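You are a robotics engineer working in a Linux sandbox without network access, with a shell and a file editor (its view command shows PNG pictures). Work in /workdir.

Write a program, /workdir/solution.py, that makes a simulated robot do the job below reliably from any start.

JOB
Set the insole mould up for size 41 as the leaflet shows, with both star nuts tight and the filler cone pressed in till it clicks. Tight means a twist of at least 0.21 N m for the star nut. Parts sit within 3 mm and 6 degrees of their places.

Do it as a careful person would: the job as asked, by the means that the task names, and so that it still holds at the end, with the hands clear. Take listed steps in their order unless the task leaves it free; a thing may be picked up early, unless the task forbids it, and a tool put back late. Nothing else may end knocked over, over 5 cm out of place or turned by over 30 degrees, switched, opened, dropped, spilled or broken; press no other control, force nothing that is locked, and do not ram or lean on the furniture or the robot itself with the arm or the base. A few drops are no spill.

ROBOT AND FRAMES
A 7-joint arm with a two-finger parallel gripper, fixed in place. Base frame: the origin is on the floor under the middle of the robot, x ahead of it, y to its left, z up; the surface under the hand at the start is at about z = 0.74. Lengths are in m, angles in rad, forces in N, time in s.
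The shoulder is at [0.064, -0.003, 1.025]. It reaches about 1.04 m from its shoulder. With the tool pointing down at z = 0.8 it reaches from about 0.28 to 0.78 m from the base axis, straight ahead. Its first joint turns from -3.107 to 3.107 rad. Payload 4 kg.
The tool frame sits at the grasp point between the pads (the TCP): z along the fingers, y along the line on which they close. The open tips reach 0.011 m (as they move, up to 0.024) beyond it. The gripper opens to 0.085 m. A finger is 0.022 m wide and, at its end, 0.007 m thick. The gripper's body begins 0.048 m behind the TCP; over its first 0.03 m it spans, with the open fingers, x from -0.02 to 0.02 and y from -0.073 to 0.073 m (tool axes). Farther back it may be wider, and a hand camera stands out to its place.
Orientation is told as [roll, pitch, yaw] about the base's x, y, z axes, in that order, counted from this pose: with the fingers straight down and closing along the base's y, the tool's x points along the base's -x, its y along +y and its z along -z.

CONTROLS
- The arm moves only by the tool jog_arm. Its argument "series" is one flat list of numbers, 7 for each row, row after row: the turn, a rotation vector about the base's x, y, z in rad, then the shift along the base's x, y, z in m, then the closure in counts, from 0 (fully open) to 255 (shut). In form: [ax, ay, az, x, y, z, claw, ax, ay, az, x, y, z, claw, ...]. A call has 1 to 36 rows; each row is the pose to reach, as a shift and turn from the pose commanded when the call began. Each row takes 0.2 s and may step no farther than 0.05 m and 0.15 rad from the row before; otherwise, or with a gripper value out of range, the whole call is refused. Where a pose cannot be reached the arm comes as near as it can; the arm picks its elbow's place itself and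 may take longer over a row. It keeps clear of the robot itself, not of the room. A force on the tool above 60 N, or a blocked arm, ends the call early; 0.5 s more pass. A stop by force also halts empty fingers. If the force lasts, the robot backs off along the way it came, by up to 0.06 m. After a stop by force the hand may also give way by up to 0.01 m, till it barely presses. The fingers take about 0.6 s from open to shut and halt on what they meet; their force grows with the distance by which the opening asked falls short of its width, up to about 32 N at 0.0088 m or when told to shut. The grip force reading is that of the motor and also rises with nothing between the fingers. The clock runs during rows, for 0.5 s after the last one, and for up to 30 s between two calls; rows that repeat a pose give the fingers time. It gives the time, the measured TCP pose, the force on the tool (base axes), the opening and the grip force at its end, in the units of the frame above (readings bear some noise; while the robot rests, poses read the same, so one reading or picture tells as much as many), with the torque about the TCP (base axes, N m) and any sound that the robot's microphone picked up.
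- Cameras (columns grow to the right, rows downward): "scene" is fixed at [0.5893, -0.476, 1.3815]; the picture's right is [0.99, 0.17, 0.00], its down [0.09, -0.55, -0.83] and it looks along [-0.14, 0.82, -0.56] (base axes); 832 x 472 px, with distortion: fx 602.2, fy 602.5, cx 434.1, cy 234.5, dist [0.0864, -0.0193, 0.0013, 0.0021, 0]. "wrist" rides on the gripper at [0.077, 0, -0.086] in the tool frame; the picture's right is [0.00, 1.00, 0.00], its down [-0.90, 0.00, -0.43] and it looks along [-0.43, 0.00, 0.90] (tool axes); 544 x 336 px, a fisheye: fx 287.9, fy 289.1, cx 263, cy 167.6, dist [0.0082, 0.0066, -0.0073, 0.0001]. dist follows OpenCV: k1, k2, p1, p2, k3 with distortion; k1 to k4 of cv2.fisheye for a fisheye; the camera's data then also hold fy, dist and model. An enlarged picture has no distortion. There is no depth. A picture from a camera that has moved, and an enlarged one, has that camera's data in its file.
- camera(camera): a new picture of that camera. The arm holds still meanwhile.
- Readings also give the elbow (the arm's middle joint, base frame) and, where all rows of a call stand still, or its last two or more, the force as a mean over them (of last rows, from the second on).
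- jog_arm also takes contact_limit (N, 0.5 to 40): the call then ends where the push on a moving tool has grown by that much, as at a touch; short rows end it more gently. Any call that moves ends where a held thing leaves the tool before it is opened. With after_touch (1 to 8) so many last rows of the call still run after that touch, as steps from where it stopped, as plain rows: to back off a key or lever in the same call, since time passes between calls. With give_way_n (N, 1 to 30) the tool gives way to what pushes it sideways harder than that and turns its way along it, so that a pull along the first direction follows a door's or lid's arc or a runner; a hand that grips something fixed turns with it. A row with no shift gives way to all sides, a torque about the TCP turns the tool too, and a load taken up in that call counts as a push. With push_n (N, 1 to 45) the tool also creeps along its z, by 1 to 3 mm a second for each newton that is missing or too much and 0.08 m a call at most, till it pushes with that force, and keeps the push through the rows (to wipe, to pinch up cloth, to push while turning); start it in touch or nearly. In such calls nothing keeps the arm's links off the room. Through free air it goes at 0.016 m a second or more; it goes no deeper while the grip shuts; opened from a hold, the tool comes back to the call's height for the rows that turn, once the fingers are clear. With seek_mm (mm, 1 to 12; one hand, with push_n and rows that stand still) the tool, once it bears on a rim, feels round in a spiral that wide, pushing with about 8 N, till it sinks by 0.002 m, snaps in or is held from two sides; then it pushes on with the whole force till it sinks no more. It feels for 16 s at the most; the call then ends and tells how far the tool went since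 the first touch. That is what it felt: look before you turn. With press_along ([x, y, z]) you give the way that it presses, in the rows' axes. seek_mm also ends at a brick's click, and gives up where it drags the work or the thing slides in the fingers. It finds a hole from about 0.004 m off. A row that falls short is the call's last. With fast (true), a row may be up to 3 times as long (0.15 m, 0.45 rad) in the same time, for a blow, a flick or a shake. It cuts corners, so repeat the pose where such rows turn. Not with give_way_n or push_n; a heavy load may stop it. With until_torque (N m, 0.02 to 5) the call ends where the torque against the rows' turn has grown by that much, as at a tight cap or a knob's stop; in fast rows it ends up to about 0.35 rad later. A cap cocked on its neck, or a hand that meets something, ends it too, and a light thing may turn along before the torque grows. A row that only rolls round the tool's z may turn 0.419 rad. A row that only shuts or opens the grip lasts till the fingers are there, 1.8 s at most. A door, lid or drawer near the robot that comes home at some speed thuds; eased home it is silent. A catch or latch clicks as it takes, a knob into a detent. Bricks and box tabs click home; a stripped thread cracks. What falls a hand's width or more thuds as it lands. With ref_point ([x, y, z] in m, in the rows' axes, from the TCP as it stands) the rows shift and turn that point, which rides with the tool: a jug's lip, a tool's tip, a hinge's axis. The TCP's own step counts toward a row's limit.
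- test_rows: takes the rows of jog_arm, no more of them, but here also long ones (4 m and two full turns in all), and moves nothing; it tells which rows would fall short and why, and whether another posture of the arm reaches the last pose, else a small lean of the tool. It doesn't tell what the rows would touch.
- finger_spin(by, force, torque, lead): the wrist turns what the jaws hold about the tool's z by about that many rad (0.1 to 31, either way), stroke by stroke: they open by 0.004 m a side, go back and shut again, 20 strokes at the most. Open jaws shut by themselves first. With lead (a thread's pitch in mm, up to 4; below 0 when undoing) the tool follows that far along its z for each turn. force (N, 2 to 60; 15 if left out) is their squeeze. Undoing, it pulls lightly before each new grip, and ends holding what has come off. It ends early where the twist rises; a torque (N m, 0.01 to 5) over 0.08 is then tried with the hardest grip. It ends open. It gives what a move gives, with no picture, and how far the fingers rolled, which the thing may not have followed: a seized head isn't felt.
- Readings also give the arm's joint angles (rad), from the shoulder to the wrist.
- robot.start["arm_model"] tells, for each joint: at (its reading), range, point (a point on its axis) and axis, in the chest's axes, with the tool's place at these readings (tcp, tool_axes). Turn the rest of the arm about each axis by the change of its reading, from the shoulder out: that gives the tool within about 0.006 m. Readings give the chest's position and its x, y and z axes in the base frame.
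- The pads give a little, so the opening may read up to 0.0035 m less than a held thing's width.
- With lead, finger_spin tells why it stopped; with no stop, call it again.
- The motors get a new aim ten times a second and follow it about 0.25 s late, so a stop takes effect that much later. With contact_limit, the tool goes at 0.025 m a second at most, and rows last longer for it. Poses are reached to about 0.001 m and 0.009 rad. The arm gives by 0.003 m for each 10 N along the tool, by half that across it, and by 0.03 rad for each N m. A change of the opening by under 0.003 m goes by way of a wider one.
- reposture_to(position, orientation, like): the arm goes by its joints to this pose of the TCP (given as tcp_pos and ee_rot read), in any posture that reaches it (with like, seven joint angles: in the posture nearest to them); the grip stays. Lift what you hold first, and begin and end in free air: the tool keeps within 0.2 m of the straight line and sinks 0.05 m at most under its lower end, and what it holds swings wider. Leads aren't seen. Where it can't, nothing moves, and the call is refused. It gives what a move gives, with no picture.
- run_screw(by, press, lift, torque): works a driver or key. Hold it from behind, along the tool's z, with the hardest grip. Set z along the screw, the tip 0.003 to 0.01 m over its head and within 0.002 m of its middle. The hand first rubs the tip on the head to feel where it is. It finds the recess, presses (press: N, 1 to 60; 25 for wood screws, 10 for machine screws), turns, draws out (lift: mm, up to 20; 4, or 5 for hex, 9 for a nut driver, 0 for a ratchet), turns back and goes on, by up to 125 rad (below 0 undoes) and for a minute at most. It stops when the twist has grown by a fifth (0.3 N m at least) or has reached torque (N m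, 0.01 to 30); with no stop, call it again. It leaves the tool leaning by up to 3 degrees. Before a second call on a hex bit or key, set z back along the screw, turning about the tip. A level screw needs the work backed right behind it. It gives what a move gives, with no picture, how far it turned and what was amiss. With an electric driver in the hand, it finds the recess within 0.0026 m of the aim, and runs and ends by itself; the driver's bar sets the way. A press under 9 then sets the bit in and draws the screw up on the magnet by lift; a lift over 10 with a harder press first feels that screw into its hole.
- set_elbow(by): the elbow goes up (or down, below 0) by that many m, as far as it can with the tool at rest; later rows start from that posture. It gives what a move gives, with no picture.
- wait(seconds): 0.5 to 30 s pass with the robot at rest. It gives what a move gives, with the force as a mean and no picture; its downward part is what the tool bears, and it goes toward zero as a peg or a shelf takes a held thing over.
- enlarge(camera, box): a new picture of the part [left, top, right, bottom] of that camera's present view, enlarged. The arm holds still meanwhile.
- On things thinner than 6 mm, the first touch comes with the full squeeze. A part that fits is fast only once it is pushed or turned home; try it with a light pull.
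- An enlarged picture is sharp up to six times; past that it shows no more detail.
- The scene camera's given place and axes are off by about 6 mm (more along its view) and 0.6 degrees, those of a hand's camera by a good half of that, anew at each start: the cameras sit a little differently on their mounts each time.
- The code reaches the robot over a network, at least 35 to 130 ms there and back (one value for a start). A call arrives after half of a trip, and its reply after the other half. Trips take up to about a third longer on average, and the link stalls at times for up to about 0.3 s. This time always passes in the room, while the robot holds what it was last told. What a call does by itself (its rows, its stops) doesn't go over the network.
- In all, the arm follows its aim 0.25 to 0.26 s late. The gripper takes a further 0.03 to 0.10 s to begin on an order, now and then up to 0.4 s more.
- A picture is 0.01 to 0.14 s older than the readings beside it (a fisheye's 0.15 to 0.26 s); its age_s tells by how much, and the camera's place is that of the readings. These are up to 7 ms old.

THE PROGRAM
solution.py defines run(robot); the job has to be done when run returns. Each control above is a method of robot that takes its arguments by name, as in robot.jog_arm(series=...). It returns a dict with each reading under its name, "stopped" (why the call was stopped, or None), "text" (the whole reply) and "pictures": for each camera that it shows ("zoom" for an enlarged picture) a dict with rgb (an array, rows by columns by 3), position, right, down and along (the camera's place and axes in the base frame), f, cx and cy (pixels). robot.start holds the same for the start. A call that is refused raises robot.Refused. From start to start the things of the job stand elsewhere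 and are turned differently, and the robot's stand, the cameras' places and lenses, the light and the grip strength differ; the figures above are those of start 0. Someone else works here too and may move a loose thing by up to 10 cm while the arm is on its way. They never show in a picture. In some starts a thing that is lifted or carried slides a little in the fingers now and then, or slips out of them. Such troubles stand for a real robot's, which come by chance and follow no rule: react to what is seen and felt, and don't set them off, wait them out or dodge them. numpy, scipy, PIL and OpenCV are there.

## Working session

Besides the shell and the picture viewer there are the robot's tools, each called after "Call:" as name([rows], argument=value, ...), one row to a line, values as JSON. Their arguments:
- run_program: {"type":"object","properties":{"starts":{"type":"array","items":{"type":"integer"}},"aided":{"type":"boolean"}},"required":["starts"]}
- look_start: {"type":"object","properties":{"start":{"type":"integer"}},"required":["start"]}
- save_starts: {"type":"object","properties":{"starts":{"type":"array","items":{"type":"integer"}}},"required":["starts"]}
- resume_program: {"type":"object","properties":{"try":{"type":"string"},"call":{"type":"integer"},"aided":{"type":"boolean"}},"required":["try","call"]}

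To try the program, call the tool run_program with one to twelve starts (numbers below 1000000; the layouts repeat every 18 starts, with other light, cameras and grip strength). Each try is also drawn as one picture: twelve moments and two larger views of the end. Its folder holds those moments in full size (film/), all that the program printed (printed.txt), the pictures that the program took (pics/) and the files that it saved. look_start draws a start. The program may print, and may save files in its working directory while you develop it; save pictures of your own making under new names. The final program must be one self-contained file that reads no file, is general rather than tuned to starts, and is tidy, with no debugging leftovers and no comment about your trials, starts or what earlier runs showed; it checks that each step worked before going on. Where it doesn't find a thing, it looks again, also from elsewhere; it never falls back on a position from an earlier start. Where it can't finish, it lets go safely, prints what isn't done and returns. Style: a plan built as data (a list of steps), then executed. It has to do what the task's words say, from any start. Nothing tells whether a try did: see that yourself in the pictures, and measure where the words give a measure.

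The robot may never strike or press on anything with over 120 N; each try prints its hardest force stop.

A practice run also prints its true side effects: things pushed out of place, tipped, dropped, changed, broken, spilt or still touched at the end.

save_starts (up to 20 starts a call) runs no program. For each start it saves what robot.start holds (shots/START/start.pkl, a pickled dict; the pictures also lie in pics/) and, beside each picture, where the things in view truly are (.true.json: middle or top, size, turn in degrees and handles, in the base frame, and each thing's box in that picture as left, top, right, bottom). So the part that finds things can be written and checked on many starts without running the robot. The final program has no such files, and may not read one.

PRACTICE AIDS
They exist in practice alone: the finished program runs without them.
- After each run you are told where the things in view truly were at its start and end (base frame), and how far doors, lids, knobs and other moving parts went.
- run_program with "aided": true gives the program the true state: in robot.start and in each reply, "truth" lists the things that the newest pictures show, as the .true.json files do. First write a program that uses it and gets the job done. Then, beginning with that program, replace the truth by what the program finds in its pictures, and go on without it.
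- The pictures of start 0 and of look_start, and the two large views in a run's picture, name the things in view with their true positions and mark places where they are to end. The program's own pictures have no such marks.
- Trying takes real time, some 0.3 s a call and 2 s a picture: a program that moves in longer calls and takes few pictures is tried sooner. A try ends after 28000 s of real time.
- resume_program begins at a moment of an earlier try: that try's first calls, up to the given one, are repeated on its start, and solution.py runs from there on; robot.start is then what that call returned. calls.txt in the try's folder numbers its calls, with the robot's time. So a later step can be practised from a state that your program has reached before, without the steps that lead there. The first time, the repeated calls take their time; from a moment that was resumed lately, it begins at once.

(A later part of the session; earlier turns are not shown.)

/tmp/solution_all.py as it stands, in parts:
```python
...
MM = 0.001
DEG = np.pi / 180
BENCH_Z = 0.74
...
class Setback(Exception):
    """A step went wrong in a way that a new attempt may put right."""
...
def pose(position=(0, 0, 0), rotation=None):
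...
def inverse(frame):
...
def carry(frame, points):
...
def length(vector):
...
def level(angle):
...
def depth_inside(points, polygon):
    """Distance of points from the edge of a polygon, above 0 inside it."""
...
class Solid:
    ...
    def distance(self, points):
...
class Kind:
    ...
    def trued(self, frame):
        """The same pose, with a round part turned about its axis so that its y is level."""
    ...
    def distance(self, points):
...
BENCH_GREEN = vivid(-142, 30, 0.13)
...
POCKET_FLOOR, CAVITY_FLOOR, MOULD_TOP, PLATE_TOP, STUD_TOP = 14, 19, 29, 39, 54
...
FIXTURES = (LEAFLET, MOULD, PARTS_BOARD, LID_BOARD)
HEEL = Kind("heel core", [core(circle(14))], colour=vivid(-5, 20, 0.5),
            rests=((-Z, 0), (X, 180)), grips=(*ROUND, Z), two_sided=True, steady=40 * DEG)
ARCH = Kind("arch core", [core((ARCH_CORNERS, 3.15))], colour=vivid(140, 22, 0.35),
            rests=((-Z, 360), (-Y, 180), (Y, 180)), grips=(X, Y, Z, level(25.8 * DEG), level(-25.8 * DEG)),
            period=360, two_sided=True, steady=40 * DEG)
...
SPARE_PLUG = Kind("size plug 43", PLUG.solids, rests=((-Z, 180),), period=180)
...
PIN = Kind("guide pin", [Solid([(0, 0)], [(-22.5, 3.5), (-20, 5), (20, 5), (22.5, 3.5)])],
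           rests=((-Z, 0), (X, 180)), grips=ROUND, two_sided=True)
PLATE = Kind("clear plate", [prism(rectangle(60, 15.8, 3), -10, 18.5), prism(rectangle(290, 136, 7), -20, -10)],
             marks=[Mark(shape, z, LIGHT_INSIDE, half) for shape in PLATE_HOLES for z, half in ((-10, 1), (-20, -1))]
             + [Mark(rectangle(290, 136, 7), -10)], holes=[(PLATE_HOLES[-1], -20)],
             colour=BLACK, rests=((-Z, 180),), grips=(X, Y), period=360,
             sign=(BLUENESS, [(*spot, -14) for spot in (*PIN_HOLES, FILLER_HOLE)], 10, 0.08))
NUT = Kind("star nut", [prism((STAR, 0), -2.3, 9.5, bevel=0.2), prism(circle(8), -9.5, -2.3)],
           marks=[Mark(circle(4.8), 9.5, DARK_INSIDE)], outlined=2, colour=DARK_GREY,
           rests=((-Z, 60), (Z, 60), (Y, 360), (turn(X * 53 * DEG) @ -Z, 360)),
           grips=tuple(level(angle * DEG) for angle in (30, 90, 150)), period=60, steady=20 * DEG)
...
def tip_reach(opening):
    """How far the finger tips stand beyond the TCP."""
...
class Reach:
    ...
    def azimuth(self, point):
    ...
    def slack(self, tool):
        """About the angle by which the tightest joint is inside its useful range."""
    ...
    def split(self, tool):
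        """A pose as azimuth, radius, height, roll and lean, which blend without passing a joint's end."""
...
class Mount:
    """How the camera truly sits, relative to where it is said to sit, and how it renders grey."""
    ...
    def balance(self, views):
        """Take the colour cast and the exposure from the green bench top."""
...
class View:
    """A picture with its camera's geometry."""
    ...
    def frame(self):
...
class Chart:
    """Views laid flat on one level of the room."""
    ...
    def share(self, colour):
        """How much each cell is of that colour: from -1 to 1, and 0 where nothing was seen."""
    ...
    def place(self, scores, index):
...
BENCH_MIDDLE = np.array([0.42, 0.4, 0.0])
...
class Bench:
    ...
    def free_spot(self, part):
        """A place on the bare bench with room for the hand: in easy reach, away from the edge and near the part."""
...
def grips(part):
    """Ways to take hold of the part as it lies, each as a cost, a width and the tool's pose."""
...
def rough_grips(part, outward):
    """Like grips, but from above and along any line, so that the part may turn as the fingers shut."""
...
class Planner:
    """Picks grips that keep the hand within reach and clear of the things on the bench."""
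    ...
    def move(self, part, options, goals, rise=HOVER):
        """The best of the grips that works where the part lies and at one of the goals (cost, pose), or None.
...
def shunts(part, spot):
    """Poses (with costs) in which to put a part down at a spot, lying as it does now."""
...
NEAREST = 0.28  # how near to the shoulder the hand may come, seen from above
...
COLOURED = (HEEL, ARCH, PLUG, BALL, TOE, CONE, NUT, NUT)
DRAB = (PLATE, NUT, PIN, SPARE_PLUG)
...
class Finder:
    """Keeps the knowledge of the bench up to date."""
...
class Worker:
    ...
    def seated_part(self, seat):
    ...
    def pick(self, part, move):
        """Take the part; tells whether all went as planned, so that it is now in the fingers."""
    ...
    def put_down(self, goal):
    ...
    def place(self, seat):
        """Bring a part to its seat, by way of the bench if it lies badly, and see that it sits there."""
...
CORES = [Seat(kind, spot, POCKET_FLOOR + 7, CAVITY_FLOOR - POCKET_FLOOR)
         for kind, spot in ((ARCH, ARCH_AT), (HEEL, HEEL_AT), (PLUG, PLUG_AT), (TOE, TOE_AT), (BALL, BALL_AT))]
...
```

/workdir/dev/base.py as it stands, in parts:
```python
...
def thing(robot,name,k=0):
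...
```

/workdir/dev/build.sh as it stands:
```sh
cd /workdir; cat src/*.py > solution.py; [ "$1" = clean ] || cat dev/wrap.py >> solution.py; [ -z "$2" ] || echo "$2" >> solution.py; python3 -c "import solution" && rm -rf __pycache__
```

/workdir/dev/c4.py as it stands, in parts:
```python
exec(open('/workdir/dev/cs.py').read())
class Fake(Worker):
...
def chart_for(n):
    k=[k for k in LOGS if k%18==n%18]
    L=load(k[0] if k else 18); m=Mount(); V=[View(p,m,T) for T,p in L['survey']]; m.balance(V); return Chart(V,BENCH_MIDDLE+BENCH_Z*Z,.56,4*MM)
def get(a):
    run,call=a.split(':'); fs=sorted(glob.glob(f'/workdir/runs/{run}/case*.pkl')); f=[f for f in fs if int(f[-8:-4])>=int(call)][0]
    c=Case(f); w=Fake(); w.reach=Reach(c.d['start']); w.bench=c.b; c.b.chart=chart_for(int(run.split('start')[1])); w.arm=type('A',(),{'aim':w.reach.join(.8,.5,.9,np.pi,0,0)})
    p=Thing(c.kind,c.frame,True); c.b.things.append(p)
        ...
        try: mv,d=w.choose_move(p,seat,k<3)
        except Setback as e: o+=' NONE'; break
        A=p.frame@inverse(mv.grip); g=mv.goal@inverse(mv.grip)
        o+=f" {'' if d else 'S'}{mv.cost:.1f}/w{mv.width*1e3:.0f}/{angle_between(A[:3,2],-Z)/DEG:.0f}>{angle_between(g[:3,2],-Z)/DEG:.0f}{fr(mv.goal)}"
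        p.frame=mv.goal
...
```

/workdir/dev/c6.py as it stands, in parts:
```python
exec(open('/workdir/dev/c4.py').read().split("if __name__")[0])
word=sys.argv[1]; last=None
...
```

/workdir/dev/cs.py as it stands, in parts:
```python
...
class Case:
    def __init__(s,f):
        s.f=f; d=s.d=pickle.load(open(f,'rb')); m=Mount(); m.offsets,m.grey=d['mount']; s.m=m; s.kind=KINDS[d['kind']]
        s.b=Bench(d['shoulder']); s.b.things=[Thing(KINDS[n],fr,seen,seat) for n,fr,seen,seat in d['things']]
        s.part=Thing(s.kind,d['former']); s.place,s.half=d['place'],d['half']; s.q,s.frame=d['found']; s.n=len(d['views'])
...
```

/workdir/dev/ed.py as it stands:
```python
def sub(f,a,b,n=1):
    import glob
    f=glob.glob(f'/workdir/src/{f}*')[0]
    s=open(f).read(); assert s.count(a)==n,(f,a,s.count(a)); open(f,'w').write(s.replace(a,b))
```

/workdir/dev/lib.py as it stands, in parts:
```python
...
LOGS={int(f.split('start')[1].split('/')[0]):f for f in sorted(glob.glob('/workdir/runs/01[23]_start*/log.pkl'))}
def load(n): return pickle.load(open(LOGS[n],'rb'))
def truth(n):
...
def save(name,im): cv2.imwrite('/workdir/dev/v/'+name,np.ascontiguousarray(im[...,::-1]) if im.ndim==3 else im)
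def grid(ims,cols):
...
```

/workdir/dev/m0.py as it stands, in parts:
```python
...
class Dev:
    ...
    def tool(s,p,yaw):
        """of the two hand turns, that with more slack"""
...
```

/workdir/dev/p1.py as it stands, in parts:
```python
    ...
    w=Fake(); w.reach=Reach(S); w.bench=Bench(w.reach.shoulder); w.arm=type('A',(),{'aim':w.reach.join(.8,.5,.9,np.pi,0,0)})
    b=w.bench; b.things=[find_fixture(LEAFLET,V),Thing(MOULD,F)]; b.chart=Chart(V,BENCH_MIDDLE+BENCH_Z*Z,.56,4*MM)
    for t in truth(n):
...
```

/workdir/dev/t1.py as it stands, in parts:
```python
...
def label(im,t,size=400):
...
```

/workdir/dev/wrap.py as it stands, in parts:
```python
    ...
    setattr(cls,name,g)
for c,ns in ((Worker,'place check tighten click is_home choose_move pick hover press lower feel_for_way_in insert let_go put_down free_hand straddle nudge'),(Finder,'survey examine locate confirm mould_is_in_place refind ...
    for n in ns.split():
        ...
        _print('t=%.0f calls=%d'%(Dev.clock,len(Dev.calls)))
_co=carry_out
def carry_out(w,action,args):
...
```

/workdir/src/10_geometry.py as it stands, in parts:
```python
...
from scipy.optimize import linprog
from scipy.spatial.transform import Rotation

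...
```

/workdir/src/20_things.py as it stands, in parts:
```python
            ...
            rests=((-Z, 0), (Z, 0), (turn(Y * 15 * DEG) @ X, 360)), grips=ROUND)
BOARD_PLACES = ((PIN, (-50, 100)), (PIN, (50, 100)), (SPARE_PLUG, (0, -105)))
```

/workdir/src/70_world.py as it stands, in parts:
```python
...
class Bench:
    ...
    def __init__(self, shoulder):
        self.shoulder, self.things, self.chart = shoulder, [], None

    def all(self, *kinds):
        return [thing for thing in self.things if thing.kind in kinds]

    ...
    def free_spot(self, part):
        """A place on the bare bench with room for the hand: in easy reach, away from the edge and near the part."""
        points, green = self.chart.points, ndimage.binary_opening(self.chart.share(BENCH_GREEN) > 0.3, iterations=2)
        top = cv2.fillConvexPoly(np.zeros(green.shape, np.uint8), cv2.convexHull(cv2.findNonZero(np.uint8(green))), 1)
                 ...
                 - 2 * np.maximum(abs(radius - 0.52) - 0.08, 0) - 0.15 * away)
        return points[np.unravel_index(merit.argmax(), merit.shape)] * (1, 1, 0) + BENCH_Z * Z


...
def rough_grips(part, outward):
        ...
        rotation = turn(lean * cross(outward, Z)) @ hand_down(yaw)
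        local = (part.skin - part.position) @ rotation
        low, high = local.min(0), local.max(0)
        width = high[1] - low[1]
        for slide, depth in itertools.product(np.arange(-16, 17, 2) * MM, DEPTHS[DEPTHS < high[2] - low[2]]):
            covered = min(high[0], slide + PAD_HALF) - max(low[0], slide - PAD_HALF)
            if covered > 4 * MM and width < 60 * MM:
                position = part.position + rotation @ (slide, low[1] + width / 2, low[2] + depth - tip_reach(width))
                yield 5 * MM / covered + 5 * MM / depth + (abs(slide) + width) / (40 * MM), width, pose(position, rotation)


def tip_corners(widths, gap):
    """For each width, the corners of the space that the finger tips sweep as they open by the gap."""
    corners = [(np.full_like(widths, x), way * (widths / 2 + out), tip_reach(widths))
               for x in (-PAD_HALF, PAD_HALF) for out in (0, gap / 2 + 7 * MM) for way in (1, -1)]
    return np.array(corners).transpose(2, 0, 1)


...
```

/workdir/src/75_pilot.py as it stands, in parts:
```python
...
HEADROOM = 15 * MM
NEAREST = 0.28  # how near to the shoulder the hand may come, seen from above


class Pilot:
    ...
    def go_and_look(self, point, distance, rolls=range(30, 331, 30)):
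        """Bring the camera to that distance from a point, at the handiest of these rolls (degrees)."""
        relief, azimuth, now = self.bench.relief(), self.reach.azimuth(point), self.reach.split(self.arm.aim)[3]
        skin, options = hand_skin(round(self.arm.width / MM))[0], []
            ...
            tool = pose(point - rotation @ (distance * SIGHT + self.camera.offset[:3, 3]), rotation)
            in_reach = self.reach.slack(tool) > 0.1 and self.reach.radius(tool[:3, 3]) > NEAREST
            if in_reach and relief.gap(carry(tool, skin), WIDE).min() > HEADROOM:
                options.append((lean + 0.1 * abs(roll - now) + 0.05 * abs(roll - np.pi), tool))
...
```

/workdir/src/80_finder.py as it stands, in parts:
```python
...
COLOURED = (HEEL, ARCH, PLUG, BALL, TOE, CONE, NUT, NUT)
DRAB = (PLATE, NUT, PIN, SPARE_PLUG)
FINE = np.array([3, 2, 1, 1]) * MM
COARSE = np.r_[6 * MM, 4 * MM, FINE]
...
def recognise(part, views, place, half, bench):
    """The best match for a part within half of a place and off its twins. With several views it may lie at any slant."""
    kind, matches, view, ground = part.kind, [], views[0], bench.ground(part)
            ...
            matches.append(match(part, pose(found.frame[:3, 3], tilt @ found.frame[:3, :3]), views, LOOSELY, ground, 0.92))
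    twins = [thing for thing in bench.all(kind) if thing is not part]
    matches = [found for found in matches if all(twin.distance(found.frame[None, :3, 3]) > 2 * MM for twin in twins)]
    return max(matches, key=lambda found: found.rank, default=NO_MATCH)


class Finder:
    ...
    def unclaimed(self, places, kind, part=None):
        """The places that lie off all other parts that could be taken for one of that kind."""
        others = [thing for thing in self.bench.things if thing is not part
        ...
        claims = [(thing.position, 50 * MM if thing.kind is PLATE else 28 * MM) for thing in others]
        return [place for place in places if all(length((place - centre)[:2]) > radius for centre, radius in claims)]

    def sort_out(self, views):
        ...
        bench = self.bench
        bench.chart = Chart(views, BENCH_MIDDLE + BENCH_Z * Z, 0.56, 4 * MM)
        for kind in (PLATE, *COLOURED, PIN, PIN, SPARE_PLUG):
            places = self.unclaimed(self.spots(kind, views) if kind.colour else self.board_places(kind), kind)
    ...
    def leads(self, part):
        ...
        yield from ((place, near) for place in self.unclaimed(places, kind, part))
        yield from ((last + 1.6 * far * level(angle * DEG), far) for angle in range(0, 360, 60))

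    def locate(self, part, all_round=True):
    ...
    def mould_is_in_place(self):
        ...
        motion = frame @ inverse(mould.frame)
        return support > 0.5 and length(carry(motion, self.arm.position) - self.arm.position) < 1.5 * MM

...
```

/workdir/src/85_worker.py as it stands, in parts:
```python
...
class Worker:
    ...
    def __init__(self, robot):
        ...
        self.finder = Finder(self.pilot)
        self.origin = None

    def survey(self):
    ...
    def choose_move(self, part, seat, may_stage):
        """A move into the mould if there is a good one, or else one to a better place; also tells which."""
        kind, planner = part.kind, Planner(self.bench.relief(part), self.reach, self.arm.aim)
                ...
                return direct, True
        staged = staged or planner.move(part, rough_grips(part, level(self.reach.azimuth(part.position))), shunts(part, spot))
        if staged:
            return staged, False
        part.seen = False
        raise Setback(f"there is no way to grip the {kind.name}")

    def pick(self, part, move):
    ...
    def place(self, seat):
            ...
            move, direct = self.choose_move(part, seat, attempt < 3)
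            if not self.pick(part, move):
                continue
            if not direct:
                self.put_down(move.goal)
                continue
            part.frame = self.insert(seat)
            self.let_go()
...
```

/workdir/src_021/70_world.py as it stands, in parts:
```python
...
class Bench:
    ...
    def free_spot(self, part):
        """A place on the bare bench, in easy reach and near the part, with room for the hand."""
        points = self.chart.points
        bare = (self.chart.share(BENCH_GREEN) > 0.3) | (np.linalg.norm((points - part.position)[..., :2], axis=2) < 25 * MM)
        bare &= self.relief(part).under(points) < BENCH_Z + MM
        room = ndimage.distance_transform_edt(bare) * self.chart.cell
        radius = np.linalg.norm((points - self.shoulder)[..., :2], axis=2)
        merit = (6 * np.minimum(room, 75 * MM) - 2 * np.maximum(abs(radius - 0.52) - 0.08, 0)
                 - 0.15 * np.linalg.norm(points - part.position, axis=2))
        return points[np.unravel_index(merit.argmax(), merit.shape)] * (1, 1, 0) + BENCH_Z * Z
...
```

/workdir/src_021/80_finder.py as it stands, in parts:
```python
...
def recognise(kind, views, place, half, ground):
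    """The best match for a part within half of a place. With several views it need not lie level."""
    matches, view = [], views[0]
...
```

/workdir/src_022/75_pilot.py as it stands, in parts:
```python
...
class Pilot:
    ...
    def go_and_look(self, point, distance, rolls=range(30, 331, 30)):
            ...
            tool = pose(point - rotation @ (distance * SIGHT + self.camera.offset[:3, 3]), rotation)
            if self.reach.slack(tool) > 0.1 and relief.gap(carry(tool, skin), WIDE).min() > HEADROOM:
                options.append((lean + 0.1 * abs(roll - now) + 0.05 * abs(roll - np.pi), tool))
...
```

View /workdir/dev/v/a.png

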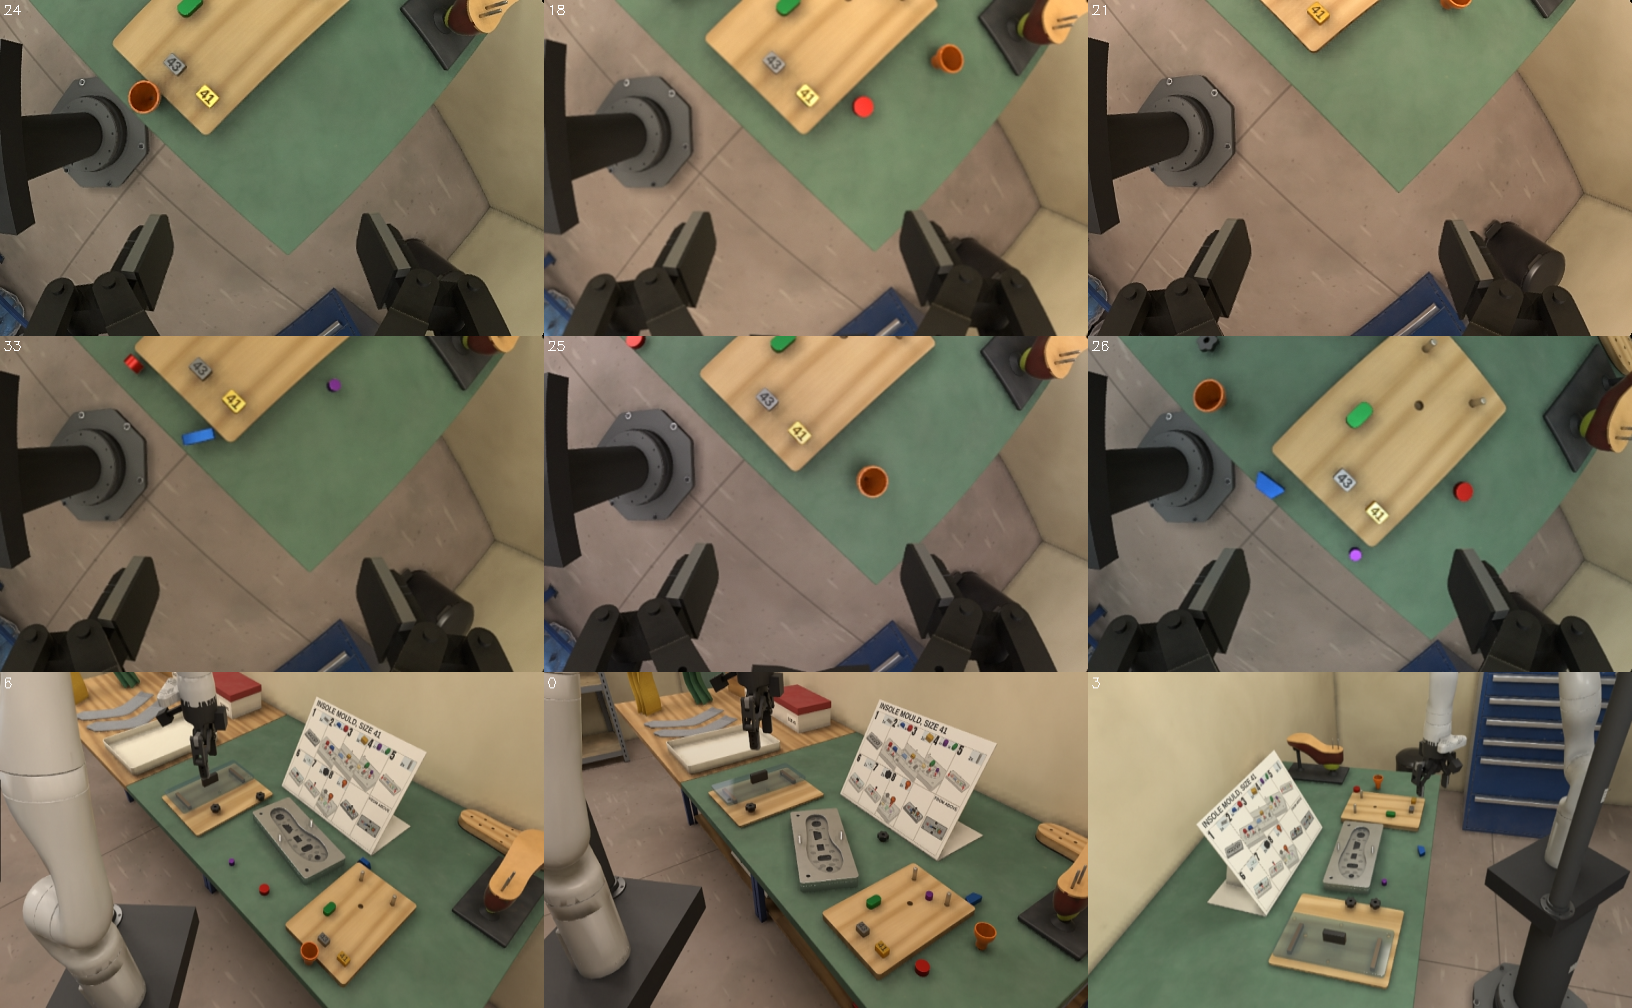

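```bash
cd /workdir; grep -h -B1 "mould_is_in_place False" runs/0{19,20,21,22}*/trace.txt | grep fit | awk '{$1="";$2="";$3="";$4="";$5="";print}' | cut -c1-70 | sort | awk 'NR%2==0'; cat > /tmp/e1.py <<'EOF'
exec(open('/workdir/dev/ed.py').read())
sub('75',"""            in_reach = self.reach.slack(tool) > 0.1 and self.reach.radius(tool[:3, 3]) > NEAREST
            if in_reach and relief""","""            if self.reach.slack(tool) > 0.1 and relief""")
sub('75',"NEAREST = 0.28  # how near to the shoulder the hand may come, seen from above\n","")
sub('75',"relief, azimuth, now = self.bench.relief(), ","relief, azimuth, now = self.bench.relief(self.held), ")
sub('70',"""        self.shoulder, self.things, self.chart = shoulder, [], None
""","""        self.shoulder, self.things = shoulder, []
        self.chart = self.green = self.edge = None

    def map_out(self, views):
        \"\"\"Note where the green top shows, and the outline of the part of it that is within reach.\"\"\"
        self.chart = Chart(views, BENCH_MIDDLE + BENCH_Z * Z, 0.56, 4 * MM)
        self.green = ndimage.binary_opening(self.chart.share(BENCH_GREEN) > 0.3, iterations=2)
        points = self.chart.points[self.green][:, :2]
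        points = points[np.linalg.norm(points - self.shoulder[:2], axis=1) < 0.84]
        self.edge = points[ConvexHull(points).vertices]

    def inland(self, points):
        \"\"\"How far inside that outline the points lie.\"\"\"
        return depth_inside(points.reshape(-1, 3)[:, :2], self.edge).reshape(points.shape[:-1])
""")
s=open('/workdir/src/70_world.py').read()
a=s.index('        points, green = self.chart.points'); b=s.index('        return points[np.unravel_index(merit')
s=s[:a]+'''        points = self.chart.points
        away, radius = (np.linalg.norm((points - point)[..., :2], axis=2) for point in (part.position, self.shoulder))
        bare = (self.green | (away < 25 * MM)) & (self.relief(part).under(points) < BENCH_Z + MM)
        room = ndimage.distance_transform_edt(bare) * self.chart.cell
        merit = (6 * np.minimum(room, 75 * MM) + 2 * np.minimum(self.inland(points), 0.14)
                 - 2 * np.maximum(abs(radius - 0.52) - 0.08, 0) - 0.15 * away)
'''+s[b:]
open('/workdir/src/70_world.py','w').write(s)
sub('10',"from scipy.spatial.transform","from scipy.spatial import ConvexHull\nfrom scipy.spatial.transform")
sub('80',"        bench.chart = Chart(views, BENCH_MIDDLE + BENCH_Z * Z, 0.56, 4 * MM)\n","        bench.map_out(views)\n")
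sub('80','''    twins = [thing for thing in bench.all(kind) if thing is not part]
    matches = [found for found in matches if all(twin.distance(found.frame[None, :3, 3]) > 2 * MM for twin in twins)]
''','''    rivals = [thing for thing in bench.things
              if thing is not part and (thing.kind is kind or (kind is PIN and thing.kind not in FIXTURES))]
    matches = [found for found in matches if bench.inland(found.frame[:3, 3]) > -15 * MM
               and all(rival.distance(found.frame[None, :3, 3]) > 2 * MM for rival in rivals)]
''')
sub('80','within half of a place and off its twins. With','within half of a place. With')
sub('80','''        """The places that lie off all other parts that could be taken for one of that kind."""''','''        """The places on the bench that lie off all other parts that could be taken for one of that kind."""''')
sub('80','''        return [place for place in places if all(length((place - centre)[:2]) > radius for centre, radius in claims)]''',
'''        return [place for place in places if self.bench.inland(place) > -15 * MM
                and all(length((place - centre)[:2]) > radius for centre, radius in claims)]''')
sub('80','''        yield from ((last + 1.6 * far * level(angle * DEG), far) for angle in range(0, 360, 60))
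''','''        ring = [last + 1.6 * far * level(angle * DEG) for angle in range(0, 360, 60)]
        yield from ((place, far) for place in ring if self.bench.inland(place) > -far / 2)
''')
EOF
python3 /tmp/e1.py; sh dev/build.sh; cat > /tmp/d5.py <<'EOF'
exec(open('/workdir/dev/t1.py').read().split("if __name__")[0])
ims=[]
for n in LOGS:
    L=load(n); m=Mount(); V=[View(p,m,T) for T,p in L['survey']]; m.balance(V)
    b=Bench(np.array([.06,0,1.025])); b.map_out(V); t0=time.time(); b.inland(b.chart.points)
    print(n,len(b.edge),'%.1fs'%(time.time()-t0),sorted((round(float(b.inland(np.array(t['centre'])))*1e3),t['name'][:9]) for t in truth(n))[:2])
    im=np.uint8(np.dstack([b.green*80,b.green*200,b.green*80])); P=np.int32((b.edge-b.chart.points[0,0,:2])/b.chart.cell)[:,::-1]; cv2.polylines(im,[np.ascontiguousarray(P)],True,(255,0,0)); ims.append(label(im,str(n),260))
save('a.png',grid(ims,6))
EOF
python3 /tmp/d5.py
```

```text
     s0.83 d [-1.5 -1. 0. ] [ 0. -0. -0.1] err[ -1.8 -1.3 -27. ] y-137
     s0.89 d [ 1.3 -1.2 0. ] [-0. 0. 0.] err[ 1.2 -1.1 -27. ] y59 t0
     s0.89 d [ 1.6 -1.2 0. ] [-0. -0. 0.1] err[ 1.5 -0.6 -27. ] y-45 t
     s0.90 d [ 2.3 -2. 0. ] [-0. 0. -0.] err[ 1.9 -2.2 -27. ] y-137 t0
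     s0.92 d [-1.3 1.8 -0. ] [ 0. 0. -0.] err[ -1.6 1.8 -27. ] y-44 t0
     s0.93 d [-1.6 0.9 -0. ] [-0. 0. -0.2] err[ -1.8 1.4 -27. ] y-45 t
     s0.94 d [-3.4 1.4 0. ] [-0. -0. -0.] err[ -3.7 1.4 -27. ] y-24 t0
     s0.95 d [-1.7 -0.6 0. ] [ 0. -0. -0.1] err[ -2.1 -0.6 -27. ] y-72
     s0.97 d [ 0.9 -1.8 -0. ] [ 0. -0. -0.] err[ 0.8 0.8 -27. ] y-45 t
     s0.98 d [ 0.7 -2.5 -0. ] [-0. 0. -0.1] err[ -0.4 0.1 -27. ] y-45 
     s0.98 d [-1.2 1.3 0. ] [ 0. -0. -0.1] err[ -1.1 1.9 -27. ] y-42 t
     s0.99 d [0. 2.1 0. ] [ 0. -0. 0.4] err[ 0.5 1.9 -27. ] y-45 t0
     s1.00 d [ 1.2 -1. -0. ] [-0. 0. -0.1] err[ 1.8 -0.6 -27. ] y-32 t
     s1.00 d [-0.9 1.3 -0. ] [-0. -0. -0.5] err[ -1.3 1.2 -27. ] y-72 
     s1.00 d [1.4 1.1 0. ] [-0. -0. -0.1] err[ 1.9 0.9 -27. ] y-45 t0
19 25 0.2s [(-15, 'mould lea'), (77, 'gold size')]
24 27 0.2s [(36, 'filler co'), (73, 'toe core')]
31 32 0.2s [(15, 'filler co'), (27, 'toe core')]
33 30 0.2s [(32, 'arch core'), (41, 'heel core')]
18 29 0.2s [(45, 'arch core'), (81, 'filler co')]
20 30 0.2s [(22, 'filler co'), (50, 'star nut')]
21 28 0.2s [(37, 'arch core'), (56, 'clear mou')]
22 28 0.2s [(41, 'filler co'), (58, 'toe core')]
23 31 0.3s [(23, 'heel core'), (73, 'star nut')]
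25 29 0.2s [(13, 'heel core'), (73, 'gold size')]
26 32 0.2s [(-19, 'mould lea'), (13, 'arch core')]
27 27 0.1s [(36, 'star nut'), (74, 'toe core')]
28 27 0.2s [(48, 'filler co'), (64, 'grey size')]
32 29 0.2s [(18, 'heel core'), (40, 'toe core')]
34 30 0.2s [(66, 'star nut'), (71, 'arch core')]
35 31 0.2s [(24, 'filler co'), (55, 'arch core')]
```

View /workdir/dev/v/a.png

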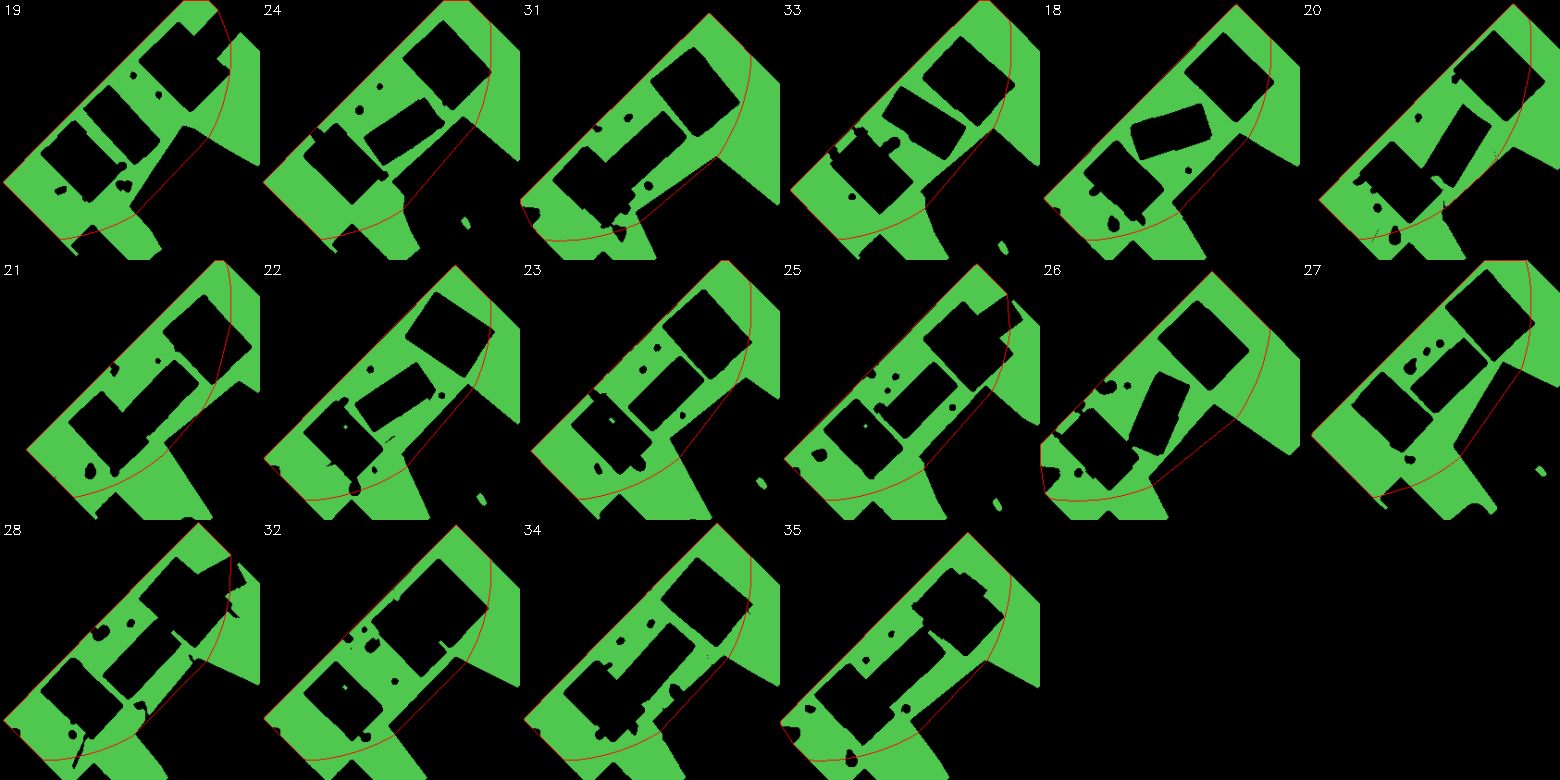

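```bash
cd /workdir; cat > /tmp/e1.py <<'EOF'
exec(open('/workdir/dev/ed.py').read())
sub('70',"""    def all(self, *kinds):""","""    def bears(self, kind, place):
        \"\"\"Whether a part could lie there. One with a telling colour gets the benefit of the doubt.\"\"\"
        return self.inland(place) > (-15 if kind in DRAB else -50) * MM

    def all(self, *kinds):""")
sub('80',"if bench.inland(found.frame[:3, 3]) > -15 * MM\n","if bench.bears(kind, found.frame[:3, 3])\n")
sub('80',"if self.bench.inland(place) > -15 * MM\n","if self.bench.bears(kind, place)\n")
sub('80',"DRAB = (PLATE, NUT, PIN, SPARE_PLUG)\n","")
sub('20',"BOARD_PLACES = (","DRAB = (PLATE, NUT, PIN, SPARE_PLUG)\nBOARD_PLACES = (")
sub('80',"self.arm.position) - self.arm.position) < 1.5 * MM","self.arm.position) - self.arm.position) < 2.5 * MM")
s=open('dev/wrap.py').read()
s=s.replace("""_co=carry_out""","""_so=Finder.sort_out
def sort_out(s,views):
    _so(s,views)
    if getattr(Dev,'seed',0):
        for part,p in zip(s.bench.all(Dev.seed[0]),Dev.seed[1:]): part.frame=pose(p)
Finder.sort_out=sort_out
_co=carry_out""")
open('dev/wrap.py','w').write(s)
s=open('dev/cs.py').read()
s=s.replace("s.b=Bench(d['shoulder']);","s.b=Bench(d['shoulder']); s.b.edge=np.array([(-1,-1),(2,-1),(2,2),(-1,2.)]);")
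open('dev/cs.py','w').write(s)
s=open('dev/c4.py').read()
s=s.replace("m.balance(V); return Chart(V,BENCH_MIDDLE+BENCH_Z*Z,.56,4*MM)","m.balance(V); return V").replace("c.b.chart=chart_for(int(run.split('start')[1]))","c.b.map_out(chart_for(int(run.split('start')[1])))")
open('dev/c4.py','w').write(s)
s=open('dev/p1.py').read()
s=s.replace("b.chart=Chart(V,BENCH_MIDDLE+BENCH_Z*Z,.56,4*MM)","b.map_out(V)")
open('dev/p1.py','w').write(s)
EOF
python3 /tmp/e1.py; sh dev/build.sh dev "PLAN=PLAN[:7]; ATTEMPTS=3; Dev.seed=(PIN,(.35,.535,.764),(.674,.235,.767))"
```

```text
(no output)
```

Call:
resume_program(try="022_start78", call=329, aided=true)

```text
start 78: the program ran to its end; ended at 1474 s after 466 calls; force stops 0; side effects: none; picture: runs/026_start78/film.png
truly, at the start (base frame, m): insole mould middle [0.422, 0.46, 0.767], turned -56.0 degrees; heel core middle [0.339, 0.27, 0.747], turned -115.0 degrees; arch core middle [0.621, 0.37, 0.75], turned 132.0 degrees; gold size plug middle [0.536, 0.083, 0.765], turned -45.0 degrees; ball core middle [0.511, 0.207, 0.765], turned -45.0 degrees; toe core middle [0.236, 0.359, 0.747], turned 56.0 degrees; guide pin middle [0.603, 0.306, 0.767], turned 135.0 degrees; guide pin middle [0.674, 0.235, 0.767], turned 135.0 degrees; clear mould plate middle [0.115, 0.679, 0.783], turned 43.0 degrees; star nut middle [0.295, 0.636, 0.758], turned 26.0 degrees; star nut middle [0.152, 0.567, 0.758], turned 126.0 degrees; filler cone middle [0.458, 0.085, 0.764], turned -51.0 degrees; grey size plug middle [0.494, 0.126, 0.765], turned -45.0 degrees; mould parts board middle [0.568, 0.2, 0.749], turned -45.0 degrees; mould leaflet middle [0.576, 0.627, 0.873], turned -48.0 degrees
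truly, at the end (base frame, m): insole mould middle [0.422, 0.46, 0.767], turned -56.0 degrees; heel core middle [0.368, 0.54, 0.761], turned -77.0 degrees; arch core middle [0.397, 0.491, 0.761], turned -56.0 degrees; gold size plug middle [0.427, 0.447, 0.761], turned -56.0 degrees; ball core middle [0.456, 0.411, 0.761], turned 124.0 degrees; toe core middle [0.486, 0.378, 0.761], turned 59.0 degrees; guide pin middle [0.348, 0.542, 0.764], turned -1.0 degrees; guide pin middle [0.674, 0.235, 0.767], turned 135.0 degrees; clear mould plate middle [0.115, 0.679, 0.783], turned 43.0 degrees; star nut middle [0.295, 0.636, 0.758], turned 26.0 degrees; star nut middle [0.152, 0.567, 0.758], turned 126.0 degrees; filler cone middle [0.458, 0.085, 0.764], turned -51.0 degrees; mould leaflet middle [0.576, 0.627, 0.873], turned -48.0 degrees; mould lid board middle [0.144, 0.649, 0.751], turned -47.0 degrees; mould parts board middle [0.568, 0.2, 0.749], turned -45.0 degrees
['stopped', 'text', 'taken', 'truth', 'pictures']
setback: the guide pin does not come to sit in its place
setback: the hand met something on its way
setback: the guide pin does not come to sit in its place
not done: put in the first guide pin
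t=1474 calls=464
```

```bash
cd /workdir; sed -n '/place guide pin/,$p' runs/026_start78/trace.txt | grep "recognise guide pin 3\|pick guide\|PRINT\|\*\|confirm\|settle\|let_go\|-> pick" | cut -c1-190 | sed -n 1,60p; ls runs/026_start78/o*.jpg | sed -n '50,56p'
```

```text
 677 #80  pick guide pin(349.1 534.7 764.0 y104.7 t90.0) Move(c3.04 w45 lean>15 goal(244.0 456.0 745.0 y74.7 t90.0))
 685 #83   confirm guide pin(349.1 534.7 764.0 y104.7 t90.0)
 685 #84    fit confirm guide pin s0.78 d [1.1 0.  0. ] [0.  0.  0.2] err[ 0.1 -0.3  0. ] y-167 t90
 685 #84    -> confirm True
 689 #87   settle 1 [0.1 0.1 0.5] [0.1 1.3 0.2] w58.5
 690 #88   let_go
 694 #90   -> pick False
 709 #98    recognise guide pin 3 q0.89 (349.1 535.0 764.0 y96.4 t90.0) err[ 0.1 -0.   0. ] y6 t90
 709 #98  pick guide pin(349.1 535.0 764.0 y96.4 t90.0) Move(c2.89 w45 lean>15 goal(244.0 456.0 745.0 y66.4 t90.0))
 724 #101   confirm guide pin(349.1 535.0 764.0 y96.4 t90.0)
 724 #102    fit confirm guide pin s0.84 d [-0.7 -0.5 -0. ] [-0.  -0.  -0.4] err[-0.7 -0.5  0. ] y6 t90
 724 #102    -> confirm True
 732 #108   settle 4 [-0.4 -0.5 -1.1] [-3.8 -2.4  3.9] w58.1
 733 #109   let_go
 736 #111   -> pick False
 749 #118    recognise guide pin 3 q0.81 (347.7 540.4 764.0 y94.2 t90.0) err[-0.3  0.4  0. ] y2 t90
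 749 #118  pick guide pin(347.7 540.4 764.0 y94.2 t90.0) Move(c2.89 w31 lean>15 goal(244.0 456.0 745.0 y124.2 t90.0))
 759 #120   confirm guide pin(347.7 540.4 764.0 y94.2 t90.0)
 759 #121    fit confirm guide pin s0.73 d [ 1.6  0.1 -0. ] [ 0.   0.  -5.8] err[1.3 0.5 0. ] y2 t90
 759 #121    -> confirm True
 763 #124   settle 1 [ 0.2  0.1 -0.2] [ 0.2 -0.4  7.3] w43.9
 764 #125   let_go
 767 #127   -> pick False
 782 #135    recognise guide pin 3 q0.92 (347.9 540.4 764.0 y92.3 t90.0) err[-0.1  0.4  0. ] y2 t90
 782 #135  pick guide pin(347.9 540.4 764.0 y92.3 t90.0) Move(c3.15 w30 lean>15 goal(244.0 456.0 745.0 y62.3 t90.0))
 792 #137   confirm guide pin(347.9 540.4 764.0 y92.3 t90.0)
 792 #138    fit confirm guide pin s0.76 d [ 1.   0.3 -0. ] [-0.  0. -2.] err[1.  0.7 0. ] y2 t90
 792 #138    -> confirm True
 800 #144   settle 4 [-0.   0.5  0.8] [ 1.4 -2.2 -1.7] w42.5
 801 #145   let_go
 804 #147   -> pick False
 819 #155    recognise guide pin 3 q0.89 (348.0 540.5 764.0 y92.0 t90.0) err[0.  0.5 0. ] y2 t90
 819 #155  pick guide pin(348.0 540.5 764.0 y92.0 t90.0) Move(c3.40 w45 lean>15 goal(244.0 456.0 745.0 y122.0 t90.0))
 828 #157   confirm guide pin(348.0 540.5 764.0 y92.0 t90.0)
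 828 #158    fit confirm guide pin s0.78 d [ 1.6 -0.3 -0. ] [-0.   0.  -3.4] err[1.6 0.2 0. ] y2 t90
 828 #158    -> confirm True
 833 #162   settle 2 [-0.  -0.5 -0.3] [2.6 0.1 6.1] w58.0
 834 #163   let_go
 838 #165   -> pick False
 854 #173    recognise guide pin 3 q0.70 (349.3 537.3 764.0 y92.3 t90.0) err[1.3 0.3 0. ] y7 t90
 854 #173  pick guide pin(349.3 537.3 764.0 y92.3 t90.0) Move(c3.09 w44 lean>15 goal(244.0 456.0 745.0 y62.3 t90.0))
 872 #176   confirm guide pin(349.3 537.3 764.0 y92.3 t90.0)
 872 #177    fit confirm guide pin s0.71 d [-1.8 -0.4 -0. ] [-0.  -0.   4.3] err[-0.5 -0.1  0. ] y7 t90
 872 #177    -> confirm True
 878 #181   settle 2 [ 0.3  0.3 -0.4] [-1.1  2.7  0.8] w57.2
 879 #182   let_go
 882 #184   -> pick False
 895 #191    recognise guide pin 3 q0.76 (349.4 537.0 764.0 y91.3 t90.0) err[ 0.4 -0.   0. ] y2 t90
 895 #191  pick guide pin(349.4 537.0 764.0 y91.3 t90.0) Move(c3.39 w44 lean>15 goal(244.0 456.0 745.0 y61.3 t90.0))
 905 #193   confirm guide pin(349.4 537.0 764.0 y91.3 t90.0)
 905 #194    fit confirm guide pin s0.79 d [ 1.1 -0.1 -0. ] [-0.  -0.  -1.9] err[ 1.6 -0.1  0. ] y2 t90
 905 #194    -> confirm True
 910 #197   settle 1 [-0.4  0.   0.3] [-0.2 -4.3  0.6] w57.2
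 911 #198   let_go
 914 #200   -> pick False
 929 #208    recognise guide pin 3 q0.59 (348.8 533.1 764.0 y100.4 t90.0) err[1.8 1.1 0. ] y15 t90
 946 #216    recognise guide pin 3 q0.20 (132.0 676.4 776.0 y46.5 t90.0) err[-215.   144.4   12. ] y15 t90
 959 #222    recognise guide pin 3 q0.26 (205.7 736.9 776.0 y131.8 t90.0) err[-141.3  204.9   12. ] y15 t90
 976 #228    recognise guide pin 3 q0.75 (347.6 532.5 762.2 y31.6 t89.0) err[ 0.6  0.5 -1.8] y15 t90
 976 #228  pick guide pin(347.6 532.5 762.2 y104.1 t89.0) Move(c4.57 w44 lean>15 goal(244.0 456.0 745.3 y134.1 t89.0))
runs/026_start78/o243_50.jpg
runs/026_start78/o247_51.jpg
runs/026_start78/o251_52.jpg
runs/026_start78/o261_53.jpg
runs/026_start78/o265_54.jpg
runs/026_start78/o268_55.jpg
runs/026_start78/o280_56.jpg
```

```bash
cd /workdir; cat > /tmp/d6.py <<'EOF'
exec(open('/workdir/dev/c4.py').read().split("if __name__")[0])
for a in '022_start78:346 022_start80:282 022_start80:1258'.split():
  for gone in ([],[HEEL],[ARCH],[HEEL,ARCH]):
    c,w,p,seat=get(a); p.frame=p.kind.trued(p.frame); w.bench.things=[t for t in w.bench.things if t.kind not in gone]
    P=Planner(w.bench.relief(p),w.reach,w.arm.aim); G=shunts(p,w.bench.free_spot(p))
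    m=P.move(p,grips(p),G); r=P.move(p,rough_grips(p,level(w.reach.azimuth(p.position))),G)
    f=lambda m: m and '%.1f w%.0f tipz %.1f'%(m.cost,m.width*1e3,carry(p.frame@inverse(m.grip),tip_reach(m.width)*Z)[2]*1e3)
    print(a,[k.name for k in gone],f(m),f(r))
EOF
python3 /tmp/d6.py
```

```text
022_start78:346 [] None 3.0 w45 tipz 769.1
022_start78:346 ['heel core'] None 3.0 w45 tipz 769.1
022_start78:346 ['arch core'] None 3.0 w45 tipz 769.1
022_start78:346 ['heel core', 'arch core'] None 3.0 w45 tipz 769.1
022_start80:282 [] None 2.4 w22 tipz 772.7
022_start80:282 ['heel core'] None 1.9 w12 tipz 769.5
022_start80:282 ['arch core'] None 2.4 w22 tipz 772.7
022_start80:282 ['heel core', 'arch core'] 1.0 w10 tipz 760.6 1.1 w12 tipz 760.5
022_start80:1258 [] None 2.6 w22 tipz 772.9
022_start80:1258 ['heel core'] None 2.0 w12 tipz 768.7
022_start80:1258 ['arch core'] None 2.5 w26 tipz 771.9
022_start80:1258 ['heel core', 'arch core'] 1.0 w10 tipz 760.5 1.1 w12 tipz 761.0
```

```bash
cd /workdir; cat > /tmp/e1.py <<'EOF'
exec(open('/workdir/dev/ed.py').read())
s=open('/workdir/src/70_world.py').read()
a=s.index('        local = (part.skin - part.position) @ rotation'); b=s.index('def tip_corners')
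s=s[:a]+'''        local = (part.skin - part.position) @ rotation
        for slide in np.arange(-16, 17, 2) * MM:
            slab = local[abs(local[:, 0] - slide) < PAD_HALF - 2 * MM]
            if len(slab) < 20 or np.ptp(slab[:, 1]) > 60 * MM:
                continue
            low, high = slab[:, 1].min(), slab[:, 1].max()
            left, right = slab[slab[:, 1] < low + 0.2 * MM], slab[slab[:, 1] > high - 0.2 * MM]
            widest, skew = max(left[:, 2].min(), right[:, 2].min()), length((left.mean(0) - right.mean(0))[::2])
            for bite in DEPTHS[:6]:
                position = part.position + rotation @ (slide, (low + high) / 2, widest + bite - tip_reach(high - low))
                yield 5 * MM / bite + skew / (10 * MM) + abs(slide) / (40 * MM), high - low, pose(position, rotation)


'''+s[b:]
open('/workdir/src/70_world.py','w').write(s)
sub('85','''        staged = staged or planner.move(part, rough_grips(part, level(self.reach.azimuth(part.position))), shunts(part, spot))
        if staged:
            return staged, False
        part.seen = False
        raise Setback(f"there is no way to grip the {kind.name}")
''','''        if not staged and len(part.misses) < 3:
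            outward = level(self.reach.azimuth(part.position))
            staged = planner.move(part, rough_grips(part, outward), shunts(part, spot))
        return staged, False

    def make_room(self, part):
        """Set aside the nearest small part that hems this one in."""
        part.seen, part.misses = False, ()
        gaps = {other: other.distance(part.skin).min() for other in self.bench.all(*COLOURED)
                if other is not part and other.position[2] < BENCH_Z + MOULD_TOP * MM}
        for other in sorted((other for other in gaps if gaps[other] < 20 * MM), key=gaps.get):
            planner = Planner(self.bench.relief(other), self.reach, self.arm.aim)
            move = planner.move(other, grips(other), shunts(other, self.bench.free_spot(other)))
            if move and self.pick(other, move):
                self.vacated += [seat for seat in CORES if self.seated_part(seat) is other]
                other.seat = None
                self.put_down(move.goal)
                return
        raise Setback(f"there is no way to grip the {part.kind.name}")
''')
sub('85','''            if not self.pick(part, move):
                continue
            if not direct:
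                self.put_down(move.goal)
                continue
''','''            if not move:
                self.make_room(part)
            if not move or not self.pick(part, move):
                continue
            if not direct:
                self.put_down(move.goal)
                while self.vacated:
                    self.place(self.vacated.pop())
                continue
''')
sub('85',"        self.origin = None\n","        self.origin = None  # where the held part was taken from\n        self.vacated = []  # seats whose cores were set aside to make room\n")
sub('85','''or else one to a better place; also tells which."""''','''else one to a better place or None; also tells which."""''')
s=open('dev/c4.py').read()
s=s.replace("        except Setback as e: o+=' NONE'; break\n","        except Setback as e: o+=' NONE'; break\n        if not mv: o+=' NONE'; break\n")
open('dev/c4.py','w').write(s)
s=open('dev/wrap.py').read()
s=s.replace("straddle nudge","straddle make_room")
open('dev/wrap.py','w').write(s)
EOF
python3 /tmp/e1.py; sh dev/build.sh; python3 /tmp/d6.py;  python3 dev/c4.py 022_start88:92 022_start84:162 022_start87:430
```

```text
022_start78:346 [] None None
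022_start78:346 ['heel core'] None None
022_start78:346 ['arch core'] None None
022_start78:346 ['heel core', 'arch core'] None None
022_start80:282 [] None None
022_start80:282 ['heel core'] None 7.5 w18 tipz 760.0
022_start80:282 ['arch core'] None 7.5 w18 tipz 760.0
022_start80:282 ['heel core', 'arch core'] 1.0 w10 tipz 760.6 2.5 w15 tipz 761.3
022_start80:1258 [] None None
022_start80:1258 ['heel core'] None 8.0 w16 tipz 762.6
022_start80:1258 ['arch core'] None 7.5 w18 tipz 760.0
022_start80:1258 ['heel core', 'arch core'] 1.0 w10 tipz 760.5 2.5 w15 tipz 761.3
022_start88:92 arch core(742 322 756 y66 t129) S2.4/w27/15>15(720 28 757 y66 t129) S1.8/w21/23>58(720 28 747 y54 t180) 0.6/w21/0>0(439 449 761 y138 t180) 2s
022_start84:162 size plug 41(548 200 747 y-53 t0) 6.4/w18/20>20(475 347 761 y-45 t0) 1s
022_start87:430 guide pin(429 359 745 y75 t90) S1.0/w46/0>0(536 400 745 y75 t90) 5.1/w10/37>53(361 320 776 y-46 t180) 4s
```

```bash
cd /workdir; grep -n "INJECTED\|PRINT" runs/022_start75/trace.txt | cut -c1-100 | sed -n 1,22p | tail -8; grep "locate guide pin" runs/022_start80/trace.txt | head -3 | cut -c1-120; grep -m3 "recognise guide pin" runs/022_start80/trace.txt | cut -c1-120; sh dev/build.sh dev "PLAN=PLAN[:9]; ATTEMPTS=3; Dev.seed=(PIN,(.449,.372,.764),(.674,.235,.767))"
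```

```text
813:1289 #709 PRINT setback: the clear plate is not in sight
834:1358 #732 PRINT setback: the arm was stopped on its way
855:1419 #755 PRINT setback: the arm was stopped on its way
898:1604 #803 PRINT setback: the clear plate is not in sight
921:1706 #834 PRINT setback: the arm was stopped on its way
965:1908 #886 PRINT setback: the clear plate is not in sight
1009:2099 #938 PRINT setback: the clear plate is not in sight
1031:2179 #965 PRINT setback: the arm was stopped on its way
  66 #36  locate guide pin(779.2 129.2 768.0 y0.0 t0.0)
  69 #38  locate guide pin(708.8 200.2 768.0 y0.0 t0.0)
 414 #252  locate guide pin(397.0 358.4 779.0 y5.4 t0.3)
  69 #38    recognise guide pin 1 q0.77 (779.5 129.7 767.5 y1.1 t0.0) err[-0.5  0.7  0.5] y135 t0
  71 #40    recognise guide pin 1 q0.82 (709.2 199.5 767.5 y-0.3 t0.0) err[ 0.2 -0.5  0.5] y135 t0
 417 #255    recognise guide pin 1 q0.39 (387.5 367.0 791.5 y0.2 t0.0) err[-62.5  -6.   27.5] y153 t90
```

```bash
cd /workdir; grep -n "INJECTED" runs/022_start75/trace.txt | cut -c1-60 | tail -2; sed -n '/INJECTED DROP 17 20/,$p' runs/022_start80/trace.txt | head -3; grep -m1 "pick guide pin" runs/022_start80/trace.txt | cut -c1-120; sh dev/build.sh dev "PLAN=PLAN[:9]; ATTEMPTS=3; Dev.seed=(PIN,(.449,.372,.764),(.7795,.1297,.767))"
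```

```text
459: 657 #376   INJECTED DROP 7 8
765:1098 #655   INJECTED DROP 27 35
 411 #250   INJECTED DROP 17 20
 411 #250 PRINT setback: the guide pin left the fingers
 411 #250 free_hand
 392 #238  pick guide pin(709.2 199.5 767.5 y-0.3 t0.0) Move(c0.35 w10 lean>0 goal(375.8 360.8 776.5 y6.1 t0.0))
```

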